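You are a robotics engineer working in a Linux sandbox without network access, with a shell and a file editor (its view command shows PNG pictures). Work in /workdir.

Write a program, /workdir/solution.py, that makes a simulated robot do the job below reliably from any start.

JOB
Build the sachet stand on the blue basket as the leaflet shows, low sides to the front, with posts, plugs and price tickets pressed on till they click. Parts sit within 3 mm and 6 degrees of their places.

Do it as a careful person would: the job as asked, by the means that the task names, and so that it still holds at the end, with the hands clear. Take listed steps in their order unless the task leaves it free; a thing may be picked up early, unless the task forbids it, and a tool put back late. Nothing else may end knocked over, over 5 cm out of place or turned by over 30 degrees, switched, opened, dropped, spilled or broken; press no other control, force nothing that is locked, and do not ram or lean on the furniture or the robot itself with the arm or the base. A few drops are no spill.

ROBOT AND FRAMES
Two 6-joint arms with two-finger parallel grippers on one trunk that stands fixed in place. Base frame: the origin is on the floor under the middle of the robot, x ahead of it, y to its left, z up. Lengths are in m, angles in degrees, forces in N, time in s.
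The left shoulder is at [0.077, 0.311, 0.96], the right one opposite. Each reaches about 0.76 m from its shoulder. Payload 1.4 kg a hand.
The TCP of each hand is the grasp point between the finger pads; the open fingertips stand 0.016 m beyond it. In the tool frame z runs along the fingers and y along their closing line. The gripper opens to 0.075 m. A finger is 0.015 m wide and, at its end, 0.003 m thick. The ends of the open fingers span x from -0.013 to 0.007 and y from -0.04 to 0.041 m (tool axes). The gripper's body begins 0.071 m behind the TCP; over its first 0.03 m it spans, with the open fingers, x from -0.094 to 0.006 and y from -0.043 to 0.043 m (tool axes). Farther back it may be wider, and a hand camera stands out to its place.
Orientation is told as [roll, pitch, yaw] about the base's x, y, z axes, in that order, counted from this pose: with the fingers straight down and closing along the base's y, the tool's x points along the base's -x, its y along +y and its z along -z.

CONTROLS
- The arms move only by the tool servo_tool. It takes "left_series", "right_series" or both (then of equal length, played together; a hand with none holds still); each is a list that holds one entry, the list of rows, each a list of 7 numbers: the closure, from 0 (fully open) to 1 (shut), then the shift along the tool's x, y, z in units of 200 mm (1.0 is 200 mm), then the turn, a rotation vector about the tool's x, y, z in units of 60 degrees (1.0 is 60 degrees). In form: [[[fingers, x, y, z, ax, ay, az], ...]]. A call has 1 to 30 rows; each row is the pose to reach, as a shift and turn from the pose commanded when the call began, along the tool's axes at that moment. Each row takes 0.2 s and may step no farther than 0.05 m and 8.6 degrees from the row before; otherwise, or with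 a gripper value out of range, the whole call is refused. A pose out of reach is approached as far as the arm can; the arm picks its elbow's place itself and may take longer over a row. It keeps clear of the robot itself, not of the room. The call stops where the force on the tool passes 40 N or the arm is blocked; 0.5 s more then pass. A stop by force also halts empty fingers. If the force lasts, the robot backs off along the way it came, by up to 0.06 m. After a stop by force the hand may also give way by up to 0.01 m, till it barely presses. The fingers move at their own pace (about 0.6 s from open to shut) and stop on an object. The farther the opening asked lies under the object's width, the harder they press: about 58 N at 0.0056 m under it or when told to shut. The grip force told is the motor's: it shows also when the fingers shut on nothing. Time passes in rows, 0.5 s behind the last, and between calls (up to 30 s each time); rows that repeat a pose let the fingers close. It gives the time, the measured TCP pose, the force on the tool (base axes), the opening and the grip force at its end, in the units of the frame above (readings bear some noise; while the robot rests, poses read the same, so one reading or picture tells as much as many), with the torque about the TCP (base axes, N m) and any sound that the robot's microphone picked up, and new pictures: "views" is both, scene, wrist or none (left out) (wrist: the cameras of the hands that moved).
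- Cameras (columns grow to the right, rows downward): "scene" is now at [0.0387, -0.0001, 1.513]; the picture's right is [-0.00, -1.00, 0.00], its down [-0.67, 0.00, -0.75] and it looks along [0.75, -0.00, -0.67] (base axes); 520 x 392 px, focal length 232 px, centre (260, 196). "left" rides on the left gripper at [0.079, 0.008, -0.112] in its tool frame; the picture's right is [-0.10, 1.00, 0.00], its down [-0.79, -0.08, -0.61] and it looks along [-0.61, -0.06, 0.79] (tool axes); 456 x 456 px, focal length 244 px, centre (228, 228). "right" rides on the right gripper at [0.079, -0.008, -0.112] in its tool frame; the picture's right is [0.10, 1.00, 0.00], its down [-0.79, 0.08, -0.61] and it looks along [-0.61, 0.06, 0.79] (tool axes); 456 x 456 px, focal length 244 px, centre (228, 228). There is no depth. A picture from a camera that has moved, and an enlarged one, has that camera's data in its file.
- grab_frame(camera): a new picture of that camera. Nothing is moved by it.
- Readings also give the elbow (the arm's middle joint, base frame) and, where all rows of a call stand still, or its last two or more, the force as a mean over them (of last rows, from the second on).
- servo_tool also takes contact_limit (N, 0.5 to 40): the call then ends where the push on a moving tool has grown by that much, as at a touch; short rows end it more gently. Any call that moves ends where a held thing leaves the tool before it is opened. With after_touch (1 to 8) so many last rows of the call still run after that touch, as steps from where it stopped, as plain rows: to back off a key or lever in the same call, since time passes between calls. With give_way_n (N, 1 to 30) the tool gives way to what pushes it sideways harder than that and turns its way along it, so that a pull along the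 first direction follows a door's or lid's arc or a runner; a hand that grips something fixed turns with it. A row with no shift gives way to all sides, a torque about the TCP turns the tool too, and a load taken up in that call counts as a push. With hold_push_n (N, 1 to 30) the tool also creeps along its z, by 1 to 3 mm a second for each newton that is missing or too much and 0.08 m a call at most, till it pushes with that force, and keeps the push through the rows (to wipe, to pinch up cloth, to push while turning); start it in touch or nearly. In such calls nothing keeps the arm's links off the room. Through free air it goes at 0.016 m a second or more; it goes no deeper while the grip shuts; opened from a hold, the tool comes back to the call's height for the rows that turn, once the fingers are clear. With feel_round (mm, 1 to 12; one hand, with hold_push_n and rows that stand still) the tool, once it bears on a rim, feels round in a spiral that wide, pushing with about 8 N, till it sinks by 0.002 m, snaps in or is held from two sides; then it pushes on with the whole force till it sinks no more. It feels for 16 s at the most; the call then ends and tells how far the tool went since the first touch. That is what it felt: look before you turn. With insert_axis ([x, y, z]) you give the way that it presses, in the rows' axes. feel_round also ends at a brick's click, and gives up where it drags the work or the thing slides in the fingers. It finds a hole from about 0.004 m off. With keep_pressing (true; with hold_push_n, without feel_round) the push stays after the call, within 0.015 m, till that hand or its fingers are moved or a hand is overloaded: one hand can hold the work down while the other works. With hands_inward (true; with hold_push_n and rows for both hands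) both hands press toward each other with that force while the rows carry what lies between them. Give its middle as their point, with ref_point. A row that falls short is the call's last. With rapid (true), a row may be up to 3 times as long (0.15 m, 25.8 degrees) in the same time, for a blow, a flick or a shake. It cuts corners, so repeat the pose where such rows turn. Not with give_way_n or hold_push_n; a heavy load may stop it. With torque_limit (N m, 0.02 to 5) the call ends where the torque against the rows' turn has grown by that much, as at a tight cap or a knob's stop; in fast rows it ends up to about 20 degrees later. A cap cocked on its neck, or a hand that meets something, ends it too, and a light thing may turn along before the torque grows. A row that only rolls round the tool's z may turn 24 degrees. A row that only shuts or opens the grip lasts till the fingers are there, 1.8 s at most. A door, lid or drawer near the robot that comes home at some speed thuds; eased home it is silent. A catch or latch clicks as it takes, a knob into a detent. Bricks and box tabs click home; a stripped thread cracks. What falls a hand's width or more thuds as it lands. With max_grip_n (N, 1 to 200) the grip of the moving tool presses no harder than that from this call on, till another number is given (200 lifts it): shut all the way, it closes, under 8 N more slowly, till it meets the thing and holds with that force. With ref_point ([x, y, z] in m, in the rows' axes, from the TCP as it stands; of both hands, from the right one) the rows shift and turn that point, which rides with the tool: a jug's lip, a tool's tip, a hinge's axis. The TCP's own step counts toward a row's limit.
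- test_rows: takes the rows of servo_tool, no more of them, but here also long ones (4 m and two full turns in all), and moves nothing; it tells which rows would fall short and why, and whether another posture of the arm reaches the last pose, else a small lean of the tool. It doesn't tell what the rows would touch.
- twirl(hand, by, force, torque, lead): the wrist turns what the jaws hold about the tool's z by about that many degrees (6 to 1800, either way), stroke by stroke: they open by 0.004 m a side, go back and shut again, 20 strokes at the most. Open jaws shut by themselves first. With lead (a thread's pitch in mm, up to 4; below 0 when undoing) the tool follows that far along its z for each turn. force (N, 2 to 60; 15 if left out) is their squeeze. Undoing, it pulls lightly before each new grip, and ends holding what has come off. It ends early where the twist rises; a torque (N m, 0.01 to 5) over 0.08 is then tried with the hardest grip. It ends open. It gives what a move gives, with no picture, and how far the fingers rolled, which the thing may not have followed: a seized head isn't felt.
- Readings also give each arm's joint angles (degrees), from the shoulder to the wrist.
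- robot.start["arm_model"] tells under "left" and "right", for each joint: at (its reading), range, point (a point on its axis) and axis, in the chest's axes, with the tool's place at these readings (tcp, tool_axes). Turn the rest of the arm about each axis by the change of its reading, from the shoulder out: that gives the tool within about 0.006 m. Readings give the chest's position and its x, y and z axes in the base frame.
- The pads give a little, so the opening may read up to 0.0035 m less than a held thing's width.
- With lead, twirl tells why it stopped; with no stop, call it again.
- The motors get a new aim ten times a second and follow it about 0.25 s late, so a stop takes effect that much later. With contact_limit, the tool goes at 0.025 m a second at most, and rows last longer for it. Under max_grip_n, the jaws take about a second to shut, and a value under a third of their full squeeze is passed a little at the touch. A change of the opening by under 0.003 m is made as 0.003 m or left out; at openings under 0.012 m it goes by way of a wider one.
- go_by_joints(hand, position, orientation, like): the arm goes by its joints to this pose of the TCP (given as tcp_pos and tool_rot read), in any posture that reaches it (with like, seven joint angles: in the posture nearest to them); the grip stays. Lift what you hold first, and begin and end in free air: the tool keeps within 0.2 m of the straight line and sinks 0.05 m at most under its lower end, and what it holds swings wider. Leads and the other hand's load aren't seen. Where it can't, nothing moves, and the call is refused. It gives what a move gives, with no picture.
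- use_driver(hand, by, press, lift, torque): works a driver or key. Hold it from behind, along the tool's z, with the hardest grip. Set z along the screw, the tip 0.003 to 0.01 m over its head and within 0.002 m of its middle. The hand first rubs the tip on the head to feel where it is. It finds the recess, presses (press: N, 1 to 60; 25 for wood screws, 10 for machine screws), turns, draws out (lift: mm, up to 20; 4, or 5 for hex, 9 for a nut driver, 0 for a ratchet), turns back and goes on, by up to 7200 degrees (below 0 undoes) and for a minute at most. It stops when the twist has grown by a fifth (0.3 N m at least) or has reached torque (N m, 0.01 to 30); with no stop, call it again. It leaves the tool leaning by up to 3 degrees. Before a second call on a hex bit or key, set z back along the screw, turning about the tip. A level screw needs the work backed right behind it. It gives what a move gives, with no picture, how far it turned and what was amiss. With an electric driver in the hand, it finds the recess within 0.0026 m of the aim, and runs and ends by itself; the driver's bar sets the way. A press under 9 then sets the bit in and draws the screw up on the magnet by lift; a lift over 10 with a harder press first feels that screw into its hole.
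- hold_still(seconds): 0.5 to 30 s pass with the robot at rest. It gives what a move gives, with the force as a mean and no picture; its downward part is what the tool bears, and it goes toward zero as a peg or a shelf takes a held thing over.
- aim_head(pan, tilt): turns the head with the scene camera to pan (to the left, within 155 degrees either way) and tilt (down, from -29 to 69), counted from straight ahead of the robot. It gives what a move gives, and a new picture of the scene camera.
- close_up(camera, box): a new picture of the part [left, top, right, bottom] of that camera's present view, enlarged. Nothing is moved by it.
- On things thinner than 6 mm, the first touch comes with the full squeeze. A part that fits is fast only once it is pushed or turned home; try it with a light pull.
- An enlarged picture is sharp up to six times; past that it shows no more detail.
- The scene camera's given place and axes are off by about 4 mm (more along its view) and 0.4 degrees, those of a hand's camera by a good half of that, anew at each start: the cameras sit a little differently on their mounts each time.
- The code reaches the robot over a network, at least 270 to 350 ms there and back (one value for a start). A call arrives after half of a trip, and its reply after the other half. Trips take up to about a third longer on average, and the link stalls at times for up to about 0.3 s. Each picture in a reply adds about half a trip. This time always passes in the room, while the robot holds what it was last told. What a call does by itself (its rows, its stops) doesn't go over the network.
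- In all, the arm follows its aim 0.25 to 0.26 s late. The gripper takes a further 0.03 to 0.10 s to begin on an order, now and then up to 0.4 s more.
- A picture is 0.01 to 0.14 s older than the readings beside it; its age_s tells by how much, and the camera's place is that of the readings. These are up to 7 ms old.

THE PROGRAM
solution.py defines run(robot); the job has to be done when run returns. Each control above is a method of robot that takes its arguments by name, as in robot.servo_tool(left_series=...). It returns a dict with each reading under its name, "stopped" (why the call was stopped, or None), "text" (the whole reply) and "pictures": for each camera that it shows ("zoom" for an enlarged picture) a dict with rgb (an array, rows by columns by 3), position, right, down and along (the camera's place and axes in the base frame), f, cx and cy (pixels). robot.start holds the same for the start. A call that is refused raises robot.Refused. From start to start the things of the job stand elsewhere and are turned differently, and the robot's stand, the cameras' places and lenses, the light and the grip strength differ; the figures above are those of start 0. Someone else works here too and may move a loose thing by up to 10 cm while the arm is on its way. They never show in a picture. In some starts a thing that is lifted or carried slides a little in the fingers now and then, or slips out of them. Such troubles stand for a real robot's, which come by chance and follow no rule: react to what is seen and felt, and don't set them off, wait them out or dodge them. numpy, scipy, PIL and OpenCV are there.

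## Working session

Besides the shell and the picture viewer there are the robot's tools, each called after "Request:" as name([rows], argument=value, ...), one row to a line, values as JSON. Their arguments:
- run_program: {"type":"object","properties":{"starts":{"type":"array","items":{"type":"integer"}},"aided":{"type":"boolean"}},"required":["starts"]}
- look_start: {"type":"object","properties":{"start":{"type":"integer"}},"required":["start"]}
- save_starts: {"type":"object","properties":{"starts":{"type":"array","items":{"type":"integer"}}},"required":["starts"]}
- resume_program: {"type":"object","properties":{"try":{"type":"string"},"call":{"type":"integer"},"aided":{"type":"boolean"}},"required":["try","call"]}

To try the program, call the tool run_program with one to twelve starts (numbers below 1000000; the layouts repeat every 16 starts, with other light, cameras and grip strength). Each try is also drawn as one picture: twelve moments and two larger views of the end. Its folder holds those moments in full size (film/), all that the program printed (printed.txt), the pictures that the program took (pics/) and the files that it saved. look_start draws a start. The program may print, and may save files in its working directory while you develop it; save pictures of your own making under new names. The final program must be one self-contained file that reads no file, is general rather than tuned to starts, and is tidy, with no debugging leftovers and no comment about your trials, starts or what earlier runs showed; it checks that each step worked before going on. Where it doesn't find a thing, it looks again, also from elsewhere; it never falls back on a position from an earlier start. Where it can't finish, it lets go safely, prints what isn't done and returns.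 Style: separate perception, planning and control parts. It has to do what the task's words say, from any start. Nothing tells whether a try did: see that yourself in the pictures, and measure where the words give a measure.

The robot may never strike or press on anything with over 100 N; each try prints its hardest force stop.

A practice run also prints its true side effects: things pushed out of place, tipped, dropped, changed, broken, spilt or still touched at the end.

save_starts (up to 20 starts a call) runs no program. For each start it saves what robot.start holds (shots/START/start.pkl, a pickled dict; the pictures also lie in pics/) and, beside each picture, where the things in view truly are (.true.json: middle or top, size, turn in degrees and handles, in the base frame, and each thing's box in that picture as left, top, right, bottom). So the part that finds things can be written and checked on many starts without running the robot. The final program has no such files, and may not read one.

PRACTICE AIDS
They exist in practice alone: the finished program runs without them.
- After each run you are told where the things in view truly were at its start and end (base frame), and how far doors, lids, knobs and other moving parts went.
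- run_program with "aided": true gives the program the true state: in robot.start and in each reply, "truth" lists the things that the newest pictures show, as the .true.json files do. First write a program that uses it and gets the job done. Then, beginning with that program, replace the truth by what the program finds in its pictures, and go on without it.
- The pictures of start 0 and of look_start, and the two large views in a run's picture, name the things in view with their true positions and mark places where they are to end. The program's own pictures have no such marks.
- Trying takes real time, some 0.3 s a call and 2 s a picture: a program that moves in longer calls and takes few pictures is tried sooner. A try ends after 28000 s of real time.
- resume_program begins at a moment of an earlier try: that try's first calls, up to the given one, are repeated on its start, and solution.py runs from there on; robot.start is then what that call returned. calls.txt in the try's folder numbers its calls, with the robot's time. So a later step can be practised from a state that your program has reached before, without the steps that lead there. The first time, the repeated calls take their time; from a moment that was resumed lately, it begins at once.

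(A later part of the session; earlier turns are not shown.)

```bash
cd /workdir && cat src/30_plan* src/40_control*
```

```text
# ======================================================================================
# Planning
# ======================================================================================

Plan = namedtuple("Plan", "cost hand grasp source_turn seat_turn")
Slide = namedtuple("Slide", "cost handle goal plan")
NO_PLAN = Plan(np.inf, None, None, None, None)
NO_SLIDE = Slide(np.inf, None, None, None)
EASY_MOVE = 6.0


def cheapest(options):
    return min(options, key=lambda option: option[0])


def pinch(point, heading, tilt, beyond):
    """Tool pose on a part, with `point` of the part between the pads, `beyond` mm past the TCP."""
    return pose(tool_axes(heading, tilt), np.array(point) * MM) @ shift_mm(0, 0, -beyond)


def grasps(kind):
    """Ways to hold a kind of part, each with a cost."""
    for tilt in range(20, 73, 4):
        cost = (tilt / 40) ** 2
        if kind == "post":
            yield cost, pinch((0, 0, 55), 0, tilt, 4)
        elif kind == "plug":
            yield cost, pinch((0, 0, 25), 0, tilt, 10)
        elif kind == "ticket":
            yield cost, pinch((0, 0, 28), 0, tilt, 9)
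        elif kind == "divider":
            yield cost, pinch((0, 0, 44), 0, tilt, 5)
        elif kind == "basket":
            for x, y in itertools.product((0, -15, -30), both(95)):
                yield cost - x / 15, pinch((x, y, 35), 0, tilt, 5)
        elif kind == "header":
            for end, heading, more in itertools.product(both(1), range(10, 61, 5), (-2, 0)):
                past_axis = (8 * np.sin(heading * DEG) - 1.8) / np.cos(heading * DEG)
                yield (cost + (55 - heading) ** 2 / 120,
                       pinch((0, 95 * end, 54), -heading * end, tilt + more, 16 - 0.8 * past_axis))
        else:
            yield cost, pinch((0, 0, 0), 0, tilt, 10)


def standing_off(kind, T, mm):
    """A tool pose backed away from a grasp: first along the fingers, as far as the kind needs it, then upward."""
    return shift_mm(0, 0, max(mm - kind.back, 0)) @ T @ shift_mm(0, 0, -min(mm, kind.back))


def clearance(points, bodies, far=0.04):
    """Distance of each point from the bodies, up to `far`."""
    distance = np.full(len(points), far)
    centre, radius = ball_round(points)
    for body in bodies:
        T = inv(body.world)
        if np.linalg.norm(apply(T, centre) - body.ball[0]) < radius + body.ball[1] + far:
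            local = apply(T, points)
            near = np.all((local > body.corners.min(0) - far) & (local < body.corners.max(0) + far), axis=1)
            if near.any():
                distance[near] = np.min([distance[near]] + [s.distance(local[near]) for s in body.solids], axis=0)
    return distance


class Sweep:
    """An arm with its hand at some opening and what it carries, as points that have to keep clear of bodies.

    The obstacles that ride on the thing `shunned` are given a wider berth.
    """

    def __init__(self, hand, opening, obstacles, carried=(), shunned=None):
        self.hand, self.obstacles = hand, obstacles
        self.shunned = [body for body in obstacles if body.root is shunned]
        jaws = [np.vstack([jaw.skin, jaw.corners[:4] + (0, 0, 3.7 * MM)]) + (0, k * opening / 2, 0)
                for jaw, k in zip(hand.fingers, both(1))]
        rest = [apply(inv(hand.world) @ body.world, body.skin) for body in (hand, hand.camera, *carried)]
        self.points = np.vstack(jaws + rest)
        self.margins = np.minimum(3 * MM + 0.08 * np.linalg.norm(self.points, axis=1), 12 * MM)

    def hand_room(self, T):
        """The hand's least clearance at a pose, as a share of the margin wished for."""
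        points = apply(T, self.points)
        gaps = [points[:, 2] - TABLE_Z, clearance(points, self.obstacles), clearance(points, self.shunned) - 12 * MM]
        return (gaps / self.margins).min()

    def room(self, T):
        places = self.hand.links_at(self.hand.joints_for(T))
        points = np.vstack([apply(place, link.skin[::5]) for link, place in zip(self.hand.links, places)][1:])
        gap = min(points[:, 2].min() - TABLE_Z, clearance(points, self.obstacles).min())
        return min(self.hand_room(T), gap / (15 * MM))

    def passes(self, route, wanted):
        """Whether a route of joint positions keeps the wanted room."""
        stations = np.vstack([np.linspace(a, b, 2 + int(np.abs(b - a) @ LEVERS / (2 * DEG)))[1:]
                              for a, b in zip(route, route[1:])])
        return all(self.room(self.hand.pose_at(q)) >= wanted for q in np.random.default_rng(0).permutation(stations))


def strain(hand, T):
    """Cost of a posture: it grows near the joints' limits and as the wrist turns aside."""
    q = hand.joints_for(T)
    room = joint_room(q)
    return np.inf if room < 10 else (max(50 - room, 0) / 16) ** 2 + (q[4] / (40 * DEG)) ** 2 + max(22 - room, 0) / 2


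def best_turn(sweep, place, grasp, kind, limit):
    """Cost and turn of the best among a part's like-looking turns for the hand to be at a place."""
    turns = [pose(turn("z", angle)) for angle in range(0, 360, kind.symmetry) if limit > 0]
    best = (np.inf, np.eye(4))
    for cost, k in sorted((strain(sweep.hand, place @ S @ grasp), k) for k, S in enumerate(turns)):
        if cost >= min(best[0], limit):
            break
        way = [standing_off(kind, place @ turns[k] @ grasp, mm) for mm in (0, 20, kind.overlap + 28)]
        if joint_room(sweep.hand.joints_for(way[-1])) > 6 and sweep.hand_room(way[0]) > 0.15:
            room = min(map(sweep.room, way))
            if room > 0.15:
                best = cheapest([best, (cost + 8 * max(1.2 - room, 0) ** 2, turns[k])])
    return best


def plan_move(part, seat, hands, things, stand, limit=np.inf):
    """The best hand and grasp for taking a part to a seat, if it costs less than `limit`."""
    kind, best = KINDS[part.kind], NO_PLAN
    others = [thing for thing in things if not thing.rides_on(part)]
    for hand in hands:
        at_source = Sweep(hand, kind.opening * MM, others, shunned=None if part.root is stand else stand)
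        at_seat, on_part = (Sweep(hand, kind.opening * MM, bodies) for bodies in (others, [part]))
        for cost, grasp in grasps(part.kind):
            taking, source_turn = best_turn(at_source, part.world, grasp, kind, limit - cost)
            if cost + taking < limit and on_part.hand_room(part.world @ grasp @ shift_mm(0, 0, -4)) > 0.15:
                putting, seat_turn = best_turn(at_seat, seat, grasp, kind, limit - cost - taking)
                if cost + taking + putting < limit:
                    limit = cost + taking + putting
                    best = Plan(limit, hand, grasp, source_turn, seat_turn)
    return best


def plan_slide(basket, goal, hands, bench):
    """The best hold for sliding a basket, with all that it bears, to a goal on the table."""
    start, best = basket.world, NO_SLIDE
    others = [thing for thing in bench.things if not thing.rides_on(basket)]
    for handle, hand in itertools.product(bench.handles(basket), hands):
        kind = KINDS[handle.kind]
        before, after = (Sweep(hand, kind.opening * MM, things) for things in (bench.things, others))
        for cost, grasp in grasps(handle.kind):
            taking, S = best_turn(before, handle.world, grasp, kind, best.cost - cost)
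            first, last = (T @ handle.local @ S @ grasp for T in (start, goal))
            cost += taking + strain(hand, last)
            if cost < best.cost:
                room = min(map(after.room, (between(first, last, 0.5), last, standing_off(kind, last, 30))))
                cost += 8 * max(1.2 - room, 0) ** 2 if room > 0.3 else np.inf
                best = cheapest([best, Slide(cost, handle, goal, Plan(cost, hand, grasp, S, S))])
    return best


def free_places(basket, things):
    """Places on the table to which a basket can slide, with a cost, the nearest first."""
    start, others = basket.world, [thing for thing in things if not thing.rides_on(basket)]
    skin = np.vstack([apply(inv(start) @ t.world, t.skin[::3]) for t in things if t.rides_on(basket)])
    moves = itertools.product(range(-120, 16, 15), range(-160, 161, 20))
    for x, y in sorted(moves, key=lambda move: np.hypot(*move))[1:]:
        way = [shift_mm(k * x, k * y) @ start for k in (0.5, 1.0)]
        if all(clearance(apply(T, skin), others).min() > 8 * MM for T in way):
            yield 3 + np.hypot(x, y) / 25, way[-1]


def plan_help(part, bearer, seat, hands, bench, limit):
    """A slide of the part's basket or of the stand after which the move costs less than `limit`."""
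    options, least = [], EASY_MOVE
    if part.kind == "header":
        least = plan_move(part, bearer.world @ seat, hands, bench.group(part.root), bench.stand).cost
    for basket in {part.root, bearer.root} & set(bench.baskets.values()):
        start = basket.world
        for cost, goal in list(free_places(basket, bench.things)):
            to_spend = min([limit] + [option[0] + 0.5 for option in options]) - cost
            if to_spend > least:
                basket.put(goal)
                cost += plan_move(part, bearer.world @ seat, hands, bench.things, bench.stand, to_spend).cost
                basket.put(start)
                options.append((cost, basket, goal))
    for cost, basket, goal in sorted(options, key=lambda option: option[0]):
        slide = plan_slide(basket, goal, hands, bench) if cost < limit else NO_SLIDE
        if slide.handle:
            return slide
    return NO_SLIDE


def plan_route(sweep, goal):
    """Joint positions that lead a hand to a pose with as much room as can be had, or None."""
    hand, ends = sweep.hand, (sweep.hand.world, goal)

    def aside(T, height, back):
        home = unit((ARM_BASE[hand.side] - T[:3, 3]) * (1, 1, 0))
        return hand.joints_for(pose(None, back * home + max(height - T[2, 3], 0) * UP) @ T)

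    top, first, last = max(T[2, 3] for T in ends), hand.q, hand.joints_for(goal)
    routes = [[first, last]]
    for rise, *backs in itertools.product((-0.08, 0, 0.03, 0.07, 0.13, 0.2), (0, 0.06, 0.15), (0, 0.06, 0.15)):
        vias = [aside(T, top + rise, back) for T, back in zip(ends, backs)]
        if min(map(joint_room, vias)) > 5:
            routes.append([first, *vias, last])
    routes.sort(key=lambda route: np.linalg.norm(np.diff(route, axis=0), axis=1).sum())
    most = min(1.8, *map(sweep.room, ends))
    for wanted in (most - 0.2, min(most - 0.3, 0.6)):
        route = next((route for route in routes if sweep.passes(route, wanted)), None)
        route = route or winding_route(sweep, first, last, wanted)
        if route:
            return route
    return None


def winding_route(sweep, first, last, wanted):
    """A route found by growing a random tree from each of its ends till the two meet, or None."""
    random, trees = np.random.default_rng(0), ([[first]], [[last]])

    def nearest(tree, q):
        return min(tree, key=lambda branch: np.abs(branch[-1] - q) @ LEVERS)

    for k in range(600):
        aim = first + random.uniform() * (last - first) + random.normal(size=6) * 8 * DEG / LEVERS
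        branch = nearest(trees[k % 2], aim)
        q = branch[-1] + (aim - branch[-1]) * min(1, random.uniform(4, 25) * DEG / (np.abs(aim - branch[-1]) @ LEVERS))
        if joint_room(q) > 5 and sweep.passes([branch[-1], q], wanted):
            trees[k % 2].append(branch + [q])
            head, tail = (nearest(tree, q) for tree in trees)
            if sweep.passes([head[-1], tail[-1]], wanted):
                return head + tail[::-1]
    return None


def rest_pose(side):
    return pose(tool_axes(0, 15), (0.29, 0.45 if side == "left" else -0.45, 1.0))


def leaflet_steps():
    """The leaflet's order: kind and colour of each part, the basket that bears it and its place there."""
    for below, colour in zip((None, *TIERS), TIERS):
        if below:
            yield "basket", colour, below, (0, 0, TIER)
        yield "ticket", colour, colour, (-60, TICKET_LEFT, LOW_RIM - CLIP)
        yield "divider", "white", colour, (0, 0, FLOOR)
        if colour != TIERS[-1]:
            for corner in ("rear right", "front right", "rear left", "front left"):
                yield "post", colour, colour, (*CORNERS[corner], RIM - PEG)
    yield "header", "yellow", TIERS[-1], (60, 0, RIM - PEG)
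    for corner in ("front left", "front right"):
        yield "plug", "white", TIERS[-1], (*CORNERS[corner], RIM - PEG)


# ======================================================================================
# Control
# ======================================================================================

class Stopped(Trouble):
    """A move ended early."""


class Arm:
    """Moves one soft arm. All aims are joint angles; the commands lead them by the joints' play."""

    STIFFNESS = np.array([76.0, 76.0, 76.0, 9.5, 9.5, 9.5])
    PLAY = np.array([0.31, 1.02, 0.44, 0.44, 0.51, 0.44]) * DEG
    DROOP = np.array([0.0, -0.2, 0.0, -0.05, 0.0, 0.0]) * DEG
    NUDGE = np.array([0.06, 0.12, 0.15, 0.2, 0.25, 0.25]) * DEG
    BACKLASH = np.array([0.1, 0, 0, 0, 0, 0]) * DEG
    FLEX = 0.055
    WIDEST = 75 * MM

    def __init__(self, robot, hand):
        self.robot, self.hand, self.side = robot, hand, hand.side
        self.partner = None
        self.command, self.adrift = forward(self.side, hand.q), True
        self.motors, self.lag = hand.q, np.zeros(6)
        self.load = (0.0, np.zeros(3))
        self.closure = 0.0
        self.clicked = False

    @property
    def aim(self):
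        return inverse(self.side, self.command)

    def send(self, commands, **options):
        """Plays joint commands, one a row. A stop leaves the commands of both arms adrift."""
        self.anchor()
        for first in range(0, len(commands), 30):
            batch = np.clip(commands[first:first + 30], *JOINT_RANGE.T)
            steps = [to_vector(inv(self.command) @ forward(self.side, q)) for q in batch]
            rows = [[self.closure, *(step / np.repeat([0.2, 60 * DEG], 3)).tolist()] for step in steps]
            try:
                reply = self.robot.servo_tool(**{self.side + "_series": [rows]}, **options)
            except self.robot.Refused as refusal:
                raise Stopped(f"a move was refused: {refusal}") from refusal
            if reply["stopped"]:
                self.adrift = self.partner.adrift = True
                self._take_in(reply, [inverse(self.side, read_pose(reply, self.side))])
                raise Stopped(reply["stopped"])
            self._take_in(reply, batch)

    def anchor(self):
        """Sets the command anew where it is no longer known exactly."""
        if self.adrift:
            T = forward(self.side, self.hand.q)
            angles = Rotation.from_matrix(T[:3, :3] @ FINGERS_DOWN).as_euler("xyz", degrees=True).tolist()
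            with contextlib.suppress(self.robot.Refused):
                reply = self.robot.go_by_joints(hand=self.side, position=T[:3, 3].tolist(), orientation=angles)
                self._take_in(reply, [self.hand.q])
                self.adrift = bool(reply["stopped"])

    def _take_in(self, reply, commands):
        """Reads a reply. The links lag behind the motors by their flex and their backlash."""
        motors = inverse(self.side, read_pose(reply, self.side))
        went = motors - self.motors
        for q in commands:
            went = np.where(np.abs(commands[-1] - q) > DEG, commands[-1] - q, went)
        self.lag = np.clip(self.lag + 0.7 * went, -self.BACKLASH, self.BACKLASH)
        self.motors, self.command = motors, forward(self.side, commands[-1])
        self.hand.moved(motors - self.lag - self.FLEX * (commands[-1] - motors), reply[self.side + "_grip_width"])
        self.clicked |= "snap" in str(reply.get("heard"))

    def glide(self, commands, pace, **options):
        """Leads the command through joint positions at `pace` degrees a row, easing into the last."""
        route = np.array([self.aim, *commands])
        way = np.r_[0, np.cumsum(np.abs(np.diff(route, axis=0)) @ LEVERS + 1e-9)] / DEG
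        strides = [0.0]
        while sum(strides) < way[-1]:
            strides.append(min(pace, 0.12 + 1.7 * strides[-1]))
        at = np.cumsum(strides[::-1]) / sum(strides) * way[-1]
        self.send(np.column_stack([np.interp(at, way, joint) for joint in route.T]), **options)

    def follow(self, route, pace=3.5, play=PLAY):
        """Moves through joint positions, taking up each joint's play as it turns round."""
        commands, q = [], self.hand.q
        lead = np.clip(self.aim - q - self.sag(q), -2.5 * self.PLAY, 2.5 * self.PLAY)
        for goal in route:
            way = np.sign(goal - q)
            lead = lead + way * np.maximum(play - way * lead, 0) * ramp(np.abs(goal - q), 0, self.NUDGE)
            commands += [q + lead + self.sag(q), goal + lead + self.sag(goal)]
            q = goal
        self.glide(commands, pace)

    def line(self, T, pace=1.0, play=PLAY):
        """Moves the hand straight to a true pose."""
        start = self.hand.world
        count = 1 + int(np.linalg.norm(T[:3, 3] - start[:3, 3]) / (15 * MM))
        self.follow([self.hand.joints_for(between(start, T, k / count)) for k in range(1, count + 1)], pace, play)

    def shift(self, mm, pace=1.0):
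        self.line(shift_mm(*mm) @ self.hand.world, pace)

    def settle(self, T, within, points=((0, 0, 0),)):
        """Creeps to a true pose till `points` (in the hand's axes) are `within` mm of their places."""
        play = 0.85 * self.PLAY
        for attempt in range(9):
            miss = (apply(T, points) - apply(self.hand.world, points)) / MM
            twist = to_vector(inv(T) @ self.hand.world)[3:]
            worst = max(np.hypot(*miss.T[:2]).max() / within, abs(miss[:, 2].mean()) / 1.4, np.abs(twist).max() / DEG)
            if worst < 1 + 0.12 * attempt:
                return
            self.adrift |= attempt == 5 and worst > 4
            goal = T @ from_vector(np.r_[0, 0, 0, np.clip(twist, -0.15 * DEG, 0.15 * DEG)])
            goal[:3, 3] += (apply(T, points) - apply(goal, points)).mean(0)
            before, wanted = self.hand.q, self.hand.joints_for(goal)
            self.line(goal, 0.7, play)
            overshoot = np.sign(wanted - before) * (self.hand.q - wanted)
            play = np.maximum(play - np.maximum(overshoot, 0), 0.3 * self.PLAY)

    def sag(self, q):
        """The lead that bears the arm and its load."""
        return self.DROOP + self.yielding(q, self.load[0] * UP, self.load[1])

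    def yielding(self, q, force, point):
        """How far the joints give under a force at a point given in the hand's axes."""
        push = self.hand.pose_at(q)[:3, :3].T @ force
        return jacobian(self.side, q).T @ np.r_[push, np.cross(point, push)] / self.STIFFNESS

    def bear(self, T, force, point):
        """Pushes with a force through a point, on something that keeps the hand at the true pose T."""
        q = self.hand.joints_for(T)
        way = np.sign(np.round((self.hand.joints_for(pose(None, 3 * MM * unit(force)) @ T) - q) / self.NUDGE))
        self.glide([q + self.sag(q) + self.PLAY * way + self.yielding(q, force, point)], 1.5)

    def press(self, point, hardest=23):
        """Presses straight down through a point of the hand, harder and harder till it clicks or gives way."""
        T = self.hand.world.copy()
        with contextlib.suppress(Stopped):
            for force in (4, 7, 10, *range(13, hardest + 1, 2)):
                if self.clicked or (T - self.hand.world)[2, 3] / MM > 5 + 0.4 * force:
                    break
                self.bear(T, -force * UP, point)
            self.bear(T, -0.1 * UP, point)

    def relax(self):
        """Takes all push off the hand where it stands."""
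        self.glide([self.hand.q + self.sag(self.hand.q)], 3.0)

    def fingers(self, width, **options):
        self.closure = float(np.clip(1 - width / self.WIDEST, 0, 1))
        self.send([self.aim] * 2, **options)
```

```bash
cd /workdir && cat src/50_job* && cat dev.py build.py show.sh
```

```text
# ======================================================================================
# The job
# ======================================================================================

class Builder:
    STILL_GRIP = spread([0.4, 0.2, 0.4], [0.3, 0.7, 0.3])
    FRESH_GRIP = spread([1.5, 0.5, 1.5], [1.2, 2, 1.2])
    CARRIED_GRIP = spread([2, 0.5, 2], [2, 4, 2])
    TAPS = ((0, 0), (-1, 0), (1, 0), (-0.5, 1.2), (0.5, -1.2), (-2, 0), (2, 0))

    def __init__(self, robot):
        self.bench = Bench()
        self.hands = [Hand(side, robot.start) for side in HANDS]
        self.arms = {hand: Arm(robot, hand) for hand in self.hands}
        for arm, partner in itertools.permutations(self.arms.values()):
            arm.partner = partner
        self.eyes = Eyes(robot, self.bench, self.hands)
        self.done = 0
        self.home = self.source = self.seat_turn = None

    def get_ready(self):
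        for arm in self.arms.values():
            arm.follow([inverse(arm.side, rest_pose(arm.side))])
        self.eyes.survey()
        for hand in self.hands:
            self.insist(self.meet, hand)

    def meet(self, hand):
        side = 1 if hand.side == "left" else -1
        self.travel(hand, pose(tool_axes(-15 * side, 8), (0.42, 0.22 * side - 0.03, 0.91)))
        if not self.eyes.meet(hand):
            raise Trouble(f"the {hand.side} hand's camera does not show the kit")

    def take_stock(self):
        """Takes the hands out of the way and looks where everything is."""
        for hand in self.hands:
            self.park(hand)
        self.eyes.survey()

    def park(self, hand):
        if np.linalg.norm((hand.world - rest_pose(hand.side))[:3, 3]) > 0.05:
            self._go(hand, rest_pose(hand.side))

    def travel(self, hand, goal):
        for other in self.hands:
            if other is not hand:
                self.park(other)
        self._go(hand, goal)

    def _go(self, hand, goal):
        arm, carried = self.arms[hand], self.bench.group(hand)
        sweep = Sweep(hand, hand.width, [thing for thing in self.eyes.known() if thing not in carried], carried)
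        if sweep.room(hand.world) < 0.8:
            up, back = shift_mm(0, 0, 35) @ hand.world, hand.world @ shift_mm(0, 0, -35)
            arm.line(up if carried or sweep.room(up) > min(sweep.room(back), 0.8) else back)
        route = plan_route(sweep, goal)
        if route is None:
            raise Trouble(f"there is no free way for the {hand.side} hand")
        arm.follow(route[1:])

    def build(self):
        for kind, colour, bearer, at in list(leaflet_steps())[self.done:]:
            parts = [thing for thing in self.bench.things
                     if (thing.kind, thing.colour) == (kind, colour) and not thing.rides_on(self.bench.stand)]
            part = min(parts, key=lambda part: part.world[1, 3])
            self.insist(self.mount, part, self.bench.baskets[bearer], shift_mm(*at))
            self.done += 1
        self.insist(self.put_stand_back)
        self.take_stock()

    def insist(self, action, *arguments):
        """Carries out an action; after trouble it looks at everything again and tries anew."""
        for attempt in range(5, -1, -1):
            try:
                if self.eyes.unsure:
                    self.take_stock()
                return action(*arguments)
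            except Trouble as trouble:
                if not attempt:
                    raise
                print(f"{trouble}; looking again")
                self.eyes.unsure = True
                self.check_grips()

    def check_grips(self):
        for hand in self.hands:
            for part in self.bench.group(hand):
                if hand.width < 0.3 * KINDS[part.kind].width * MM:
                    self.take_stock()
                    raise RuntimeError(f"the {part.name} slipped out of the hand")

    def mount(self, part, bearer, seat):
        def best_plan():
            return plan_move(part, bearer.world @ seat, self.hands, self.eyes.known(), self.bench.stand)

        for thing in {part.root, bearer.root} & self.eyes.missing:
            raise Trouble(f"the {thing.name} was not found")
        if part.root not in self.hands:
            plan = best_plan()
            if plan.cost > 2 * EASY_MOVE:
                slide = plan_help(part, bearer, seat, self.hands, self.bench, plan.cost)
                if slide.handle:
                    self.slide(slide)
                    plan = best_plan()
            if plan is NO_PLAN:
                raise Trouble(f"no hand can take the {part.name}")
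            part.local = part.local @ plan.source_turn
            self.seat_turn = plan.seat_turn
            self.pick(plan.hand, part, plan.grasp)
        self.place(part.root, part, bearer, seat @ self.seat_turn)

    def put_stand_back(self):
        stand = self.bench.stand
        if self.home is not None and np.linalg.norm((stand.world - self.home)[:3, 3]) > 35 * MM:
            slide = plan_slide(stand, self.home, self.hands, self.bench)
            if slide is NO_SLIDE:
                raise Trouble("the stand cannot be slid back")
            self.slide(slide)

    def slide(self, slide):
        """Slides a basket, with all that it bears, over the table."""
        handle, basket, hand = slide.handle, slide.handle.parent, slide.plan.hand
        arm, kind = self.arms[hand], KINDS[handle.kind]
        if basket is self.bench.stand and self.home is None:
            self.home = basket.world
        handle.local = handle.local @ slide.plan.source_turn
        self.take_hold(hand, handle, slide.plan.grasp)
        held = inv(hand.world) @ basket.world
        arm.line(slide.goal @ inv(held), 0.5)
        arm.relax()
        arm.fingers(kind.opening * MM)
        moved = hand.world @ held
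        basket.put(on_table(*moved[:2, 3], yaw_of(moved)))
        basket.doubt = spread([5, 5, 0], [0, 0, 3])
        arm.line(standing_off(kind, hand.world, kind.overlap + 28))
        self.eyes.look(hand, self.close_views(hand, basket), [basket])

    def take_hold(self, hand, part, grasp):
        arm, kind, eyes = self.arms[hand], KINDS[part.kind], self.eyes

        def at(mm):
            return standing_off(kind, part.world @ grasp, mm)

        arm.fingers(kind.opening * MM)
        self.travel(hand, at(kind.overlap + 28))
        eyes.look(hand, [eyes.hand_view(hand)], [part])
        arm.settle(at(kind.overlap + 8), 2.0)
        arm.line(at(5))
        eyes.look(hand, [eyes.hand_view(hand)], [part], search=False)
        arm.settle(at(0), 1.0)
        arm.fingers(0)
        if not -3.5 < hand.width / MM - kind.width < 1.5 or hand.width < 0.8 * MM:
            arm.fingers(kind.opening * MM)
            raise Trouble(f"the fingers did not close on the {part.name}")

    def pick(self, hand, part, grasp):
        arm, kind, eyes = self.arms[hand], KINDS[part.kind], self.eyes
        self.take_hold(hand, part, grasp)
        self.source = Frame("source", local=part.local, parent=part.parent)
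        hand.grip.local = np.eye(4)
        part.attach(hand.grip)
        part.local[1, 3] -= (part.local @ grasp)[1, 3]
        eyes.look(hand, [eyes.hand_view(hand)], slack={hand.grip: self.FRESH_GRIP}, search=False)
        arm.load = (kind.weight, apply(inv(hand.world) @ part.world, part.ball[0]))
        start = hand.world
        for rise in (8, kind.depth + 4, kind.depth + 30):
            arm.line(shift_mm(0, 0, rise) @ start)
        eyes.look(hand, self.close_views(hand, part), [part], {hand.grip: self.CARRIED_GRIP})

    def close_views(self, hand, part):
        whole = self.eyes.hand_view(hand)
        centre = apply(part.world, (0, 0, 15 * MM))
        if part.ball[1] > 0.05:
            return [whole, self.eyes.scene_view(centre, 4.5)]
        return [whole, self.eyes.hand_view(hand, whole, centre, 3), self.eyes.scene_view(centre, 6)]

    def place(self, hand, part, bearer, seat):
        """Puts a held part in its seat. It has to click there or, if it is not of that kind, be seen to sit."""
        arm, kind = self.arms[hand], KINDS[part.kind]
        arm.clicked = False
        self.insert(hand, part, bearer, seat)
        if kind.shoulder:
            arm.press(apply(inv(hand.world), part.world[:3, 3]))
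        self.release(hand, part, bearer, seat)
        if not arm.clicked:
            self.eyes.look(hand, self.close_views(hand, part), [part], {part: spread([1, 1, 4], 2)})
            miss = to_vector(inv(seat) @ part.local)
            if kind.shoulder:
                self.tamp(hand, part)
                if not arm.clicked:
                    raise Trouble(f"the {part.name} did not click")
            elif np.linalg.norm(miss[:3]) > 2.5 * MM or np.linalg.norm(miss[3:5]) > 4 * DEG:
                raise Trouble(f"the {part.name} does not sit in its place")
        part.local = seat.copy()

    def release(self, hand, part, bearer, seat):
        arm, kind = self.arms[hand], KINDS[part.kind]
        arm.load = (0.0, np.zeros(3))
        arm.relax()
        arm.fingers(kind.opening * MM)
        part.parent, part.local = bearer, seat.copy()
        arm.shift((0, 0, kind.overlap + 16))

    def insert(self, hand, part, bearer, seat):
        """Lowers a held part into its seat; where it lands on a rim, it is lifted and aimed a little aside."""
        arm, kind, eyes = self.arms[hand], KINDS[part.kind], self.eyes
        feet = np.array([(x, y, 0) for x, y in kind.feet]) * MM
        way_in, aim = {"divider": (-6, 0.5), "ticket": (0, -0.3)}.get(part.kind, (0, 0))

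        def held():
            return inv(hand.world) @ part.world

        def at(*mm):
            return bearer.world @ shift_mm(*mm) @ seat @ inv(held())

        def offset():
            return (apply(inv(bearer.world), part.world[:3, 3]) - seat[:3, 3]) / MM

        def entered():
            return offset()[2] < kind.depth - 4.5

        self.travel(hand, at(way_in, 0, kind.depth + 28))
        eyes.look(hand, [eyes.hand_view(hand)], [part, bearer], {hand.grip: self.CARRIED_GRIP})
        arm.line(at(way_in, 0, kind.depth + 10))
        for x, y in self.TAPS:
            eyes.look(hand, self.close_views(hand, part), [part, bearer], {hand.grip: self.FRESH_GRIP}, search=False)
            arm.settle(at(x + aim, y, kind.depth + 3.5), kind.within, apply(held(), feet))
            for way in (7, 4, 3):
                if not entered():
                    arm.shift((0, 0, -way), 0.5)
            if not entered() and offset()[2] < kind.depth - 1.2:
                arm.bear(hand.world, -6 * UP, apply(held(), (0, inv(held())[1, 3], 0)))
            if entered():
                break
            arm.relax()
            arm.line(at(0, 0, kind.depth + 8))
        else:
            raise Trouble(f"the {part.name} does not find its way in")
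        for left in (12, 2.5, 4.5):
            if offset()[2] > left:
                arm.shift((0, 0, -min(offset()[2] - 0.5, 12)), 0.7)
        if offset()[2] > 7:
            raise Trouble(f"the {part.name} sticks on its way in")
        for _ in range(3 if kind.shoulder and not arm.clicked else 0):
            eyes.look(hand, [eyes.hand_view(hand)], slack={hand.grip: self.STILL_GRIP}, search=False)
            x, y, z = offset()
            if abs(x) > 3.5 or abs(z) > 7:
                raise Trouble(f"the {part.name} went down beside its place")
            if part.kind != "ticket" or abs(y) < 1.5:
                break
            arm.settle(at(x, 0, z + 1), 0.8)

    def tamp(self, hand, part):
        """Pushes a part home with the fingertips on its shoulder, where a grip would slide."""
        arm, kind = self.arms[hand], KINDS[part.kind]
        tip = np.array([5, 0, 15.5]) * MM
        T = hand.world.copy()
        T[:3, 3] += apply(part.world, (0, 0, kind.shoulder * MM)) - apply(T, tip)
        arm.settle(shift_mm(0, 0, 6) @ T, 1.0)
        arm.fingers((11 if part.kind == "post" else 4) * MM)
        arm.line(shift_mm(0, 0, -1) @ T, 0.5)
        arm.press(tip, 33)
        arm.shift((0, 0, 30))


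def run(robot):
    builder = Builder(robot)
    builder.get_ready()
    builder.build()
# ---- development hooks ----
import pickle as _pk, time as _tm, traceback as _tb, os as _os
np.set_printoptions(suppress=True, precision=2, linewidth=200)
_D = dict(call=0, pic=0, log=[], n=0, truth=[])
class _Rec:
    def __init__(s, robot): s._r = robot; s.start = robot.start; s.Refused = robot.Refused
    def __getattr__(s, name):
        def f(**kw):
            r = getattr(s._r, name)(**kw); _D['call'] += 1
            if r.get('pictures'): _D['pic'] += 1
            if r.get('truth'): _D['truth'] = r['truth']
            _D['log'].append((name, kw, {**r, 'pictures': {k: {**p, 'rgb': None} for k, p in r.get('pictures', {}).items()}}))
            if 'time' in r: _D['last'] = r
            extra = [l for l in r['text'].split('\n') if any(w in l for w in ('sound', 'click', 'thud', 'heard', 'short', 'left the', 'reach'))]
            if r['stopped'] or extra: print('   !! call', _D['call'], r['stopped'] or '', extra)
            return r
        return f
def _overlay(fit, view, k=1.5):
    im = (255 * (np.clip(view.rgb, 0, 255)[:, :, ::-1] / 255) ** 0.8).astype(np.uint8)
    im = cv2.resize(im, None, fx=k, fy=k, interpolation=cv2.INTER_CUBIC)
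    for e, h in fit.matches:
        if e.view is view:
            uv = (view.project(apply(e.body.world, e.points))[0] + 0.5) * k - 0.5
            for q, ok in zip(uv, h): cv2.circle(im, (int(q[0] * 16), int(q[1] * 16)), 16, (255, 255, 0) if ok else (255, 0, 255), -1, cv2.LINE_AA, 4)
    return im
_run0 = Fit.run
def _run(s, *a, **k):
    t = _tm.process_time(); _run0(s, *a, **k); _D['n'] += 1
    if not s.views: return s
    ims = [_overlay(s, v) for v in s.views]; H = max(i.shape[0] for i in ims)
    cv2.imwrite('fit%03d.jpg' % _D['n'], np.hstack([np.pad(i, ((0, H - i.shape[0]), (0, 4), (0, 0))) for i in ims]))
    out = []
    for f, a0 in zip(s.frames, s.anchors):
        v = to_vector(inv(a0) @ f.local); b = [x for x in s.bodies if x.rides_on(f)]
        sh, n = s.support(*b) if b else (0, 0)
        if isinstance(f, Thing): out.append('%s %.2f/%d %.1f' % (f.name[:6], sh, n, np.linalg.norm(v[:3]) * 1e3))
        else: out.append('%s %s%s' % (f.name, np.round(v[:3] * 1e3, 1), np.round(v[3:] / DEG, 1)) + (' %.2f/%d' % (sh, n) if n and not isinstance(f, Hand) else ''))
    print('   fit%03d c%d p%d %.1fs %.2f/%d |' % (_D['n'], _D['call'], _D['pic'], _tm.process_time() - t, *s.support()), ' | '.join(out))
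    return s
Fit.run = _run
_job = run
def run(robot):
    t = _tm.time()
    try: _job(_Rec(robot))
    except Exception: print(_tb.format_exc())
    _pk.dump((dict(robot.start), _D['log']), open('log.pkl', 'wb'))
    print('calls', _D['call'], 'pics', _D['pic'], 'real %.0f s' % (_tm.time() - t), 'cpu %.0f' % _tm.process_time(), ' ' * 2500)
if 'Builder' in globals():
    _LAST = globals().get('_LAST', 99)
    def _restore(h): h._believe(h.state)
    def _dump(b):
        fr = b.bench.things + [h.grip for h in b.hands]
        return dict(call=_D['call'], b={k: v for k, v in vars(b).items() if k in ('done', 'home', 'seat_turn')},
            things=[(t.local, t.doubt, None if t.parent is None else fr.index(t.parent)) for t in b.bench.things],
            hands=[({k: getattr(h, k) for k in ('state', 'covariance', 'gain', 'q', 'seen_at', 'width')}, h.camera.local, h.grip.local,
                    {k: getattr(b.arms[h], k) for k in ('command', 'load', 'closure', 'adrift', 'motors', 'lag')}) for h in b.hands],
            eyes=({k: getattr(b.eyes, k) for k in ('camera_doubt', 'gain')}, {**b.eyes.whole, 'rgb': None}, b.eyes.head.local, b.eyes.camera.local, [fr.index(t) for t in b.eyes.missing]))
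    def _load(b, d):
        fr = b.bench.things + [h.grip for h in b.hands]; vars(b).update(d['b'])
        for t, (l, c, p) in zip(b.bench.things, d['things']): t.local, t.doubt, t.parent = l.copy(), c, None if p is None else fr[p]
        for h, (v, c, g, a) in zip(b.hands, d['hands']):
            vars(h).update({k: np.copy(x) if isinstance(x, np.ndarray) else x for k, x in v.items()}); h.camera.local, h.grip.local = c, g; vars(b.arms[h]).update(a); _restore(h)
        v, w, b.eyes.head.local, b.eyes.camera.local, m = d['eyes']; vars(b.eyes).update(v)
        b.eyes.whole = {**w, 'rgb': np.zeros((392, 520, 3))}; b.eyes.missing = {fr[k] for k in m}
    _init0 = Builder.__init__
    def _init(s, robot):
        _D['b'] = s
        if '_SNAP' not in globals(): return _init0(s, robot)
        import base64
        d = _pk.loads(base64.b64decode(_SNAP)); _D['call'] = d['call']; _D['last'] = d['last']
        pic = dict(right=[1, 0, 0], down=[0, 1, 0], along=[0, 0, 1], position=[0, 0, 0])
        robot.start = {**d['last'], 'pictures': dict(left=pic, right=pic)}
        _init0(s, robot); _load(s, d); s.get_ready = lambda: None
    Builder.__init__ = _init
    def _snap(name):
        with open('snaps.pkl', 'ab') as f: _pk.dump((name, {**_dump(_D['b']), 'pic': _D['pic'], 'last': {k: v for k, v in _D['last'].items() if k not in ('pictures', 'text', 'truth')}}), f)
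    _mount0 = Builder.mount
    def _mount(s, part, bearer, seat, *a, **k):
        print('=== step', s.done, part.name, 'call', _D['call'], 'time', _D['last']['time'], 'cpu %.0f' % _tm.process_time())
        _snap('step%d' % s.done); _D['part'] = (part, bearer, seat)
        if s.done >= _LAST: raise RuntimeError('dev stop')
        return _mount0(s, part, bearer, seat, *a, **k)
    Builder.mount = _mount
    _look0 = Eyes.look
    def _look(s, *a, **k):
        _snap('fit%03d' % (_D['n'] + 1)); r = _look0(s, *a, **k); _say('seen'); return r
    Eyes.look = _look
    _survey0 = Eyes.survey
    def _survey(s, *a, **k):
        if s.whole: _snap('survey%d' % _D['call'])
        r = _survey0(s, *a, **k); print('   survey: missing', [t.name for t in s.missing]); return r
    Eyes.survey = _survey
    def _say(tag, arm=None):
        if 'part' not in _D: return
        part, bearer, seat = _D['part']; M = inv(bearer.world @ seat) @ part.world
        if np.linalg.norm(M[:3, 3]) > 0.045: return
        yaw = (yaw_of(M) + KINDS[part.kind].symmetry / 2) % KINDS[part.kind].symmetry - KINDS[part.kind].symmetry / 2
        print('     %s c%d' % (tag, _D['call']), np.round(M[:3, 3] / MM, 1), np.round([M[0, 2] / DEG, M[1, 2] / DEG, yaw], 1), 'F', _D['last'][arm.side + '_force'] if arm else '')
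    def _hook(name):
        f0 = getattr(Arm, name)
        def f(s, *a, **k):
            c = _D['call']; r = f0(s, *a, **k)
            if name == 'settle':
                m = to_vector(inv(a[0]) @ s.hand.world); print('   settle', _D['call'] - c, np.round(a[0][:3, :3] @ m[:3] / MM, 1), np.round(m[3:] / DEG, 1))
            if name == 'fingers' and a[0] == 0: print('   width', s.hand.width)
            _say(name + (' %.0f' % np.linalg.norm(a[1]) if name == 'bear' else ''), s); return r
        setattr(Arm, name, f)
    for _n in ('settle', 'shift', 'bear', 'fingers'): _hook(_n)
    _hold0 = Builder.take_hold
    def _hold(s, hand, part, grasp, *a, **k):
        print('   hold', hand.side, part.name, 'tilt %.0f' % (180 - lean_of(grasp)), 'hd %.0f' % yaw_of(grasp @ pose(turn('y', 180))), np.round(grasp[:3, 3] / MM), 'q', np.round(hand.joints_for(part.world @ grasp) / DEG))
        return _hold0(s, hand, part, grasp, *a, **k)
    Builder.take_hold = _hold
"""build.py [extra files]: concatenates src/*.py (+ dev hooks + extras) into solution.py; 'final' = src only"""
import glob,sys
a=sys.argv[1:]
s=''.join(open(f).read() for f in sorted(glob.glob('/workdir/src/*.py'))).rstrip()+'\n'
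if a!=['final']:
    for f in a+['/workdir/dev.py']: s+='\n\n'+open(f).read()
open('/workdir/solution.py','w').write(s); print(len(s.splitlines()),'lines')
#!/bin/bash
# show.sh run from to : printed.txt between steps, compact
awk -v a="$2" -v b="$3" '/^=== step/{s=$3} s!=""&&s>=a&&s<=b' runs/$1/printed.txt | sed -E 's/ +/ /g; s/\[ /[/g; s/ \]/]/g; s/ p[0-9]+ [0-9.]+s//; s/\| [a-z ]{5,6} +(0\.[6-9]|1\.0)[0-9]\/[0-9]+ 0\.[0-9] ?//g; s/\| [a-z ]{5,6} +0.00\/0 0.0 ?//g; s/-0\.([] ])/0\1/g; s/\.([] ])/\1/g; s/,//g' | cut -c1-220
```

View /workdir/start0/pics/000_scene.png

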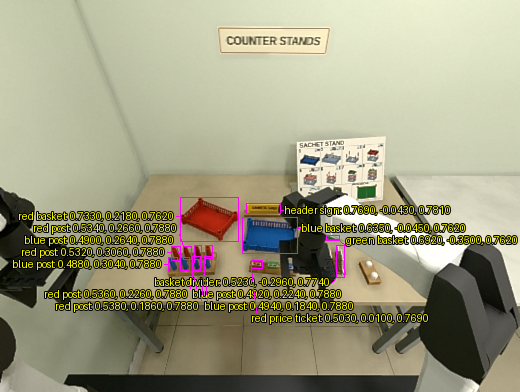

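```bash
cd /workdir && ls runs | tail -30; ls runs/015_start9 | grep -v fit | head -30; cat exp/layouts.py; cat exp/t40.py; cat exp/off.py
```

```text
007_start0
007_start10
007_start3
007_start5
008_start0
009_start0
009_start3
010_start11
011_start11
012_start0
012_start10
012_start12
012_start14
012_start3
012_start4
013_start3
014_start0
014_start1
014_start10
014_start12
014_start14
014_start2
014_start4
014_start5
015_start0
015_start10
015_start12
015_start9
016_start0
017_start0
calls.txt
film
film.png
log.pkl
pics
printed.txt
snaps.pkl
solution.py
from tools import *
import collections
def layout(i):
    T={}
    for c in ['scene','left','right']:
        for t in json.load(open(f'shots/{i}/pics/000_{c}.true.json'))['things']: T[(t['name'],tuple(t['centre']))]=t
    g=collections.defaultdict(list)
    for (n,c),t in T.items(): g[n].append(list(c[:2])+[t['yaw']+90])
    m={n:np.mean(v,0) for n,v in g.items()}
    def off(a,dx,dy): c,s=np.cos(a[2]/57.3),np.sin(a[2]/57.3); return a+[c*dx-s*dy,s*dx+c*dy,0]
    return dict(blue=m['blue basket'],red=m['red basket'],green=m['green basket'],header=m['header sign'],post=off(m['blue post'],.022,0),ticket=(m['blue price ticket']+m['red price ticket'])/2,divider=off(np.array(max(g['basket divider'],key=lambda a:a[1])),0,-.04))
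from t14 import *
for i in range(16):
    B,H=setup(i); hd=[t for t in B.things if t.kind=='header'][0]; T=hd.world
    o=[]
    for h in H:
        for e in (95,-95):
            p=S.apply(T,(0,e*1e-3,0)); d=p-S.ARM_BASE[h.side]; rel=np.degrees(np.arctan2(d[1],d[0]))-S.yaw_of(T)
            o.append('%s%s %3.0f/%3.0f'%(h.side[0].upper(),'l' if e>0 else 'r',np.hypot(*d[:2])*1e3,-rel*np.sign(e)))
    print(i,(T[:2,3]*1e3).round(),round(S.yaw_of(T)),'stand',(B.stand.world[:2,3]*1e3).round(),round(S.yaw_of(B.stand.world)),*o,sep='\t')
"""offline replay helpers"""
from tools import *
import sys,os
np.set_printoptions(suppress=True,precision=2,linewidth=200)
S=lib(*sorted(glob.glob('/workdir/src/*.py')))
_dev=open('/workdir/dev.py').read()
import textwrap
exec(textwrap.dedent(_dev[_dev.index('    def _dump(b)'):_dev.index('    _init0 =')]),S.__dict__)
OLD=lib(*sorted(glob.glob('/workdir/bak/src_014/[012]*.py')))
def _restore(h):
    if len(h.state)==24: return h._believe(h.state)
    o=OLD.Hand.__new__(OLD.Hand); o.side=h.side; o.state=h.state; T=o.pose_at(h.q)
    h._believe(np.r_[o._terms(h.q)@o.state[:15],np.zeros(6),o.state[15:18],0,0,0,o.state[18:],0,0,0]); h.covariance=np.diag((S.Hand.SIGMA*.05)**2)
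S._restore=_restore
def snaps(run):
    out={}
    with open(f'/workdir/runs/{run}/snaps.pkl','rb') as f:
        while 1:
            try: k,d=pickle.load(f); out.setdefault(k,d)
            except EOFError: return out
class Run:
    def __init__(s,run):
        s.run=run; s.start,s.log=pickle.load(open(f'/workdir/runs/{run}/log.pkl','rb')); s.snaps=snaps(run)
        files=[f for f in sorted(glob.glob(f'/workdir/runs/{run}/pics/*.png'),key=lambda f:int(os.path.basename(f).split('_')[0])) if '/000_' not in f]
        calls=[n for n,(a,kw,r) in enumerate(s.log) if r['pictures']]
        s.files=dict(zip(calls,files)); s.ok=len(files)==len(calls)
    def pic(s,n):
        p=dict(list(s.log[n][2]['pictures'].values())[0]); p['rgb']=cv2.imread(s.files[n])[:,:,::-1].copy(); return p
    def builder(s,key):
        b=S.Builder(types.SimpleNamespace(start=s.start)); S._load(b,s.snaps[key]); return b
    def views(s,b,key):
        n=s.snaps[key]['call']-1; out=[]; hand=None
        while n in s.files:
            cam=s.log[n][1].get('camera','scene'); p=s.pic(n)
            if cam=='scene': out.insert(0,S.View(p,b.eyes.camera,b.eyes.gain))
            else: hand=b.hands[S.HANDS.index(cam)]; out.insert(0,S.View(p,hand.camera,hand.gain))
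            n-=1
        return hand,out
```

```bash
cd /workdir && ./py exp/t40.py; cat exp/t14.py | head -40; cat exp/t17.py
```

```text
0	[769. -43.]	0	stand	[635. -45.]	-7	Ll 751/ 19	Lr 833/-32	Rl 792/-26	Rr 727/ 13
1	[750. -63.]	1	stand	[613. -67.]	15	Ll 739/ 22	Lr 830/-35	Rl 764/-25	Rr 706/ 11
2	[775. -50.]	-9	stand	[641. -47.]	1	Ll 774/ 10	Lr 829/-23	Rl 807/-34	Rr 717/ 22
3	[ 759. -108.]	6	stand	[593. -50.]	7	Ll 757/ 30	Lr 869/-41	Rl 746/-17	Rr 716/  2
4	[784. -83.]	-17	stand	[602. -68.]	0	Ll 807/  4	Lr 842/-17	Rl 812/-39	Rr 708/ 27
5	[745. -36.]	7	stand	[607. -54.]	7	Ll 715/ 27	Lr 819/-39	Rl 763/-21	Rr 717/  7
6	[758. -50.]	0	stand	[637. -45.]	4	Ll 743/ 20	Lr 828/-33	Rl 779/-26	Rr 715/ 13
7	[757. -55.]	-4	stand	[641. -74.]	2	Ll 750/ 16	Lr 824/-29	Rl 781/-30	Rr 707/ 16
8	[740. -52.]	1	stand	[622. -45.]	4	Ll 725/ 22	Lr 815/-34	Rl 760/-26	Rr 699/ 12
9	[763. -76.]	8	stand	[622. -78.]	-4	Ll 745/ 30	Lr 857/-41	Rl 760/-17	Rr 728/  2
10	[789. -93.]	29	stand	[620. -71.]	1	Ll 750/ 53	Lr 910/-61	Rl 742/  6	Rr 785/-20
11	[736. -70.]	-1	stand	[609. -71.]	3	Ll 731/ 21	Lr 819/-34	Rl 752/-27	Rr 688/ 12
12	[782. -77.]	8	stand	[601. -56.]	-3	Ll 763/ 30	Lr 873/-41	Rl 776/-16	Rr 746/  2
13	[763. -63.]	1	stand	[643. -43.]	-4	Ll 751/ 22	Lr 840/-34	Rl 776/-24	Rr 719/ 10
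14	[771. -46.]	2	stand	[617. -63.]	12	Ll 751/ 22	Lr 839/-34	Rl 789/-24	Rr 732/ 11
15	[776. -77.]	-18	stand	[621. -76.]	3	Ll 799/  3	Lr 831/-16	Rl 809/-41	Rr 699/ 29
from layouts import *
import sys
S=lib(*sorted(glob.glob('src/[0123]*.py')))
def setup(i):
    st=pickle.load(open(f'shots/{i}/start.pkl','rb')); B=S.Bench(); L=layout(i); L['plug']=(0.465,-.40,-70)
    for t in B.loose(): t.put(S.on_table(*L[t.name.split()[0]]))
    return B,[S.Hand(s,st) for s in S.HANDS]
def desc(p,part,seat,B):
    if p is None: return 'NONE'
    k=S.KINDS[part.kind]; sw=S.Sweep(p.hand,k.opening*1e-3,[t for t in B.things if not t.rides_on(part)])
    Ts=[part.world@p.source_turn@p.grasp,seat@p.seat_turn@p.grasp]
    return '%s%d/%.0f'%(p.hand.side[0],round(180-S.lean_of(p.grasp)),p.cost)+('(%s)'%','.join('%d:%.1f'%(S.joint_room(p.hand.joints_for(T)),sw.room(T)) for T in Ts) if p.cost>9 else '')
if __name__=='__main__':
  for i in range(16):
    B,H=setup(i); out=[]; t0=time.time()
    for kind,col,car,at in S.leaflet_steps():
        c=B.baskets[car]; seat=c.world@S.shift_mm(*at)
        ps=sorted([t for t in B.things if t.kind==kind and t.colour==col and not t.rides_on(B.stand)],key=lambda t:t.world[1,3])
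        part=ps[0]; p=S.plan_move(part,seat,H,B.things,B.stand); out.append(kind[:2]+':'+desc(p,part,seat,B))
        part.attach(c); part.put(seat)
    print(i,'%.0fs'%(time.time()-t0),' '.join(out),flush=True)
from t14 import *
def route(h,B,part,Ta,Tb,w):
    h.q=h.joints_for(Ta); h.width=w; h.moved(h.q,h.width); car=B.group(h)
    t=time.time(); r=S.plan_route(S.Sweep(h,w,[x for x in B.things if x not in car],car),Tb)
    return 'route %s %.1fs'%(len(r) if r else None,time.time()-t)
for i in map(int,sys.argv[1:]):
    B,H=setup(i)
    for kind,col,car,at in S.leaflet_steps():
        c=B.baskets[car]; seat=S.shift_mm(*at)
        part=sorted([t for t in B.things if t.kind==kind and t.colour==col and not t.rides_on(B.stand)],key=lambda t:t.world[1,3])[0]
        if kind in('basket','header'):
            t0=time.time(); p=S.plan_move(part,c.world@seat,H,B.things,B.stand); o=[i,part.name,desc(p if p.hand else None,part,c.world@seat,B)]
            sl=S.plan_help(part,c,seat,H,B,p.cost)
            if sl.handle:
                b=sl.handle.parent; o+=['slide',b.name,np.round((sl.goal-b.world)[:2,3]*1e3),sl.plan.hand.side,'y%d'%(sl.handle.local[1,3]*1e3),round(180-S.lean_of(sl.plan.grasp)),'%.1f'%sl.cost]
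                b.put(sl.goal); p=S.plan_move(part,c.world@seat,H,B.things,B.stand); o+=[desc(p,part,c.world@seat,B)]
            if kind=='header' and p.hand: o+=['hd%d'%S.yaw_of(p.grasp@S.pose(S.turn('y',180))),'y%d'%(p.grasp[1,3]*1e3)]
            o+=['%.0fs'%(time.time()-t0)]
            if p.hand:
                h=p.hand; T=part.world@p.grasp; h.q=h.joints_for(T); h.moved(h.q,h.width); part.attach(h.grip)
                o+=[route(h,B,part,S.shift_mm(0,0,43)@T,S.shift_mm(0,0,38)@c.world@seat@p.grasp,S.KINDS[kind].width*1e-3)]
            print(*o,flush=True)
        part.attach(c); part.local=seat
```

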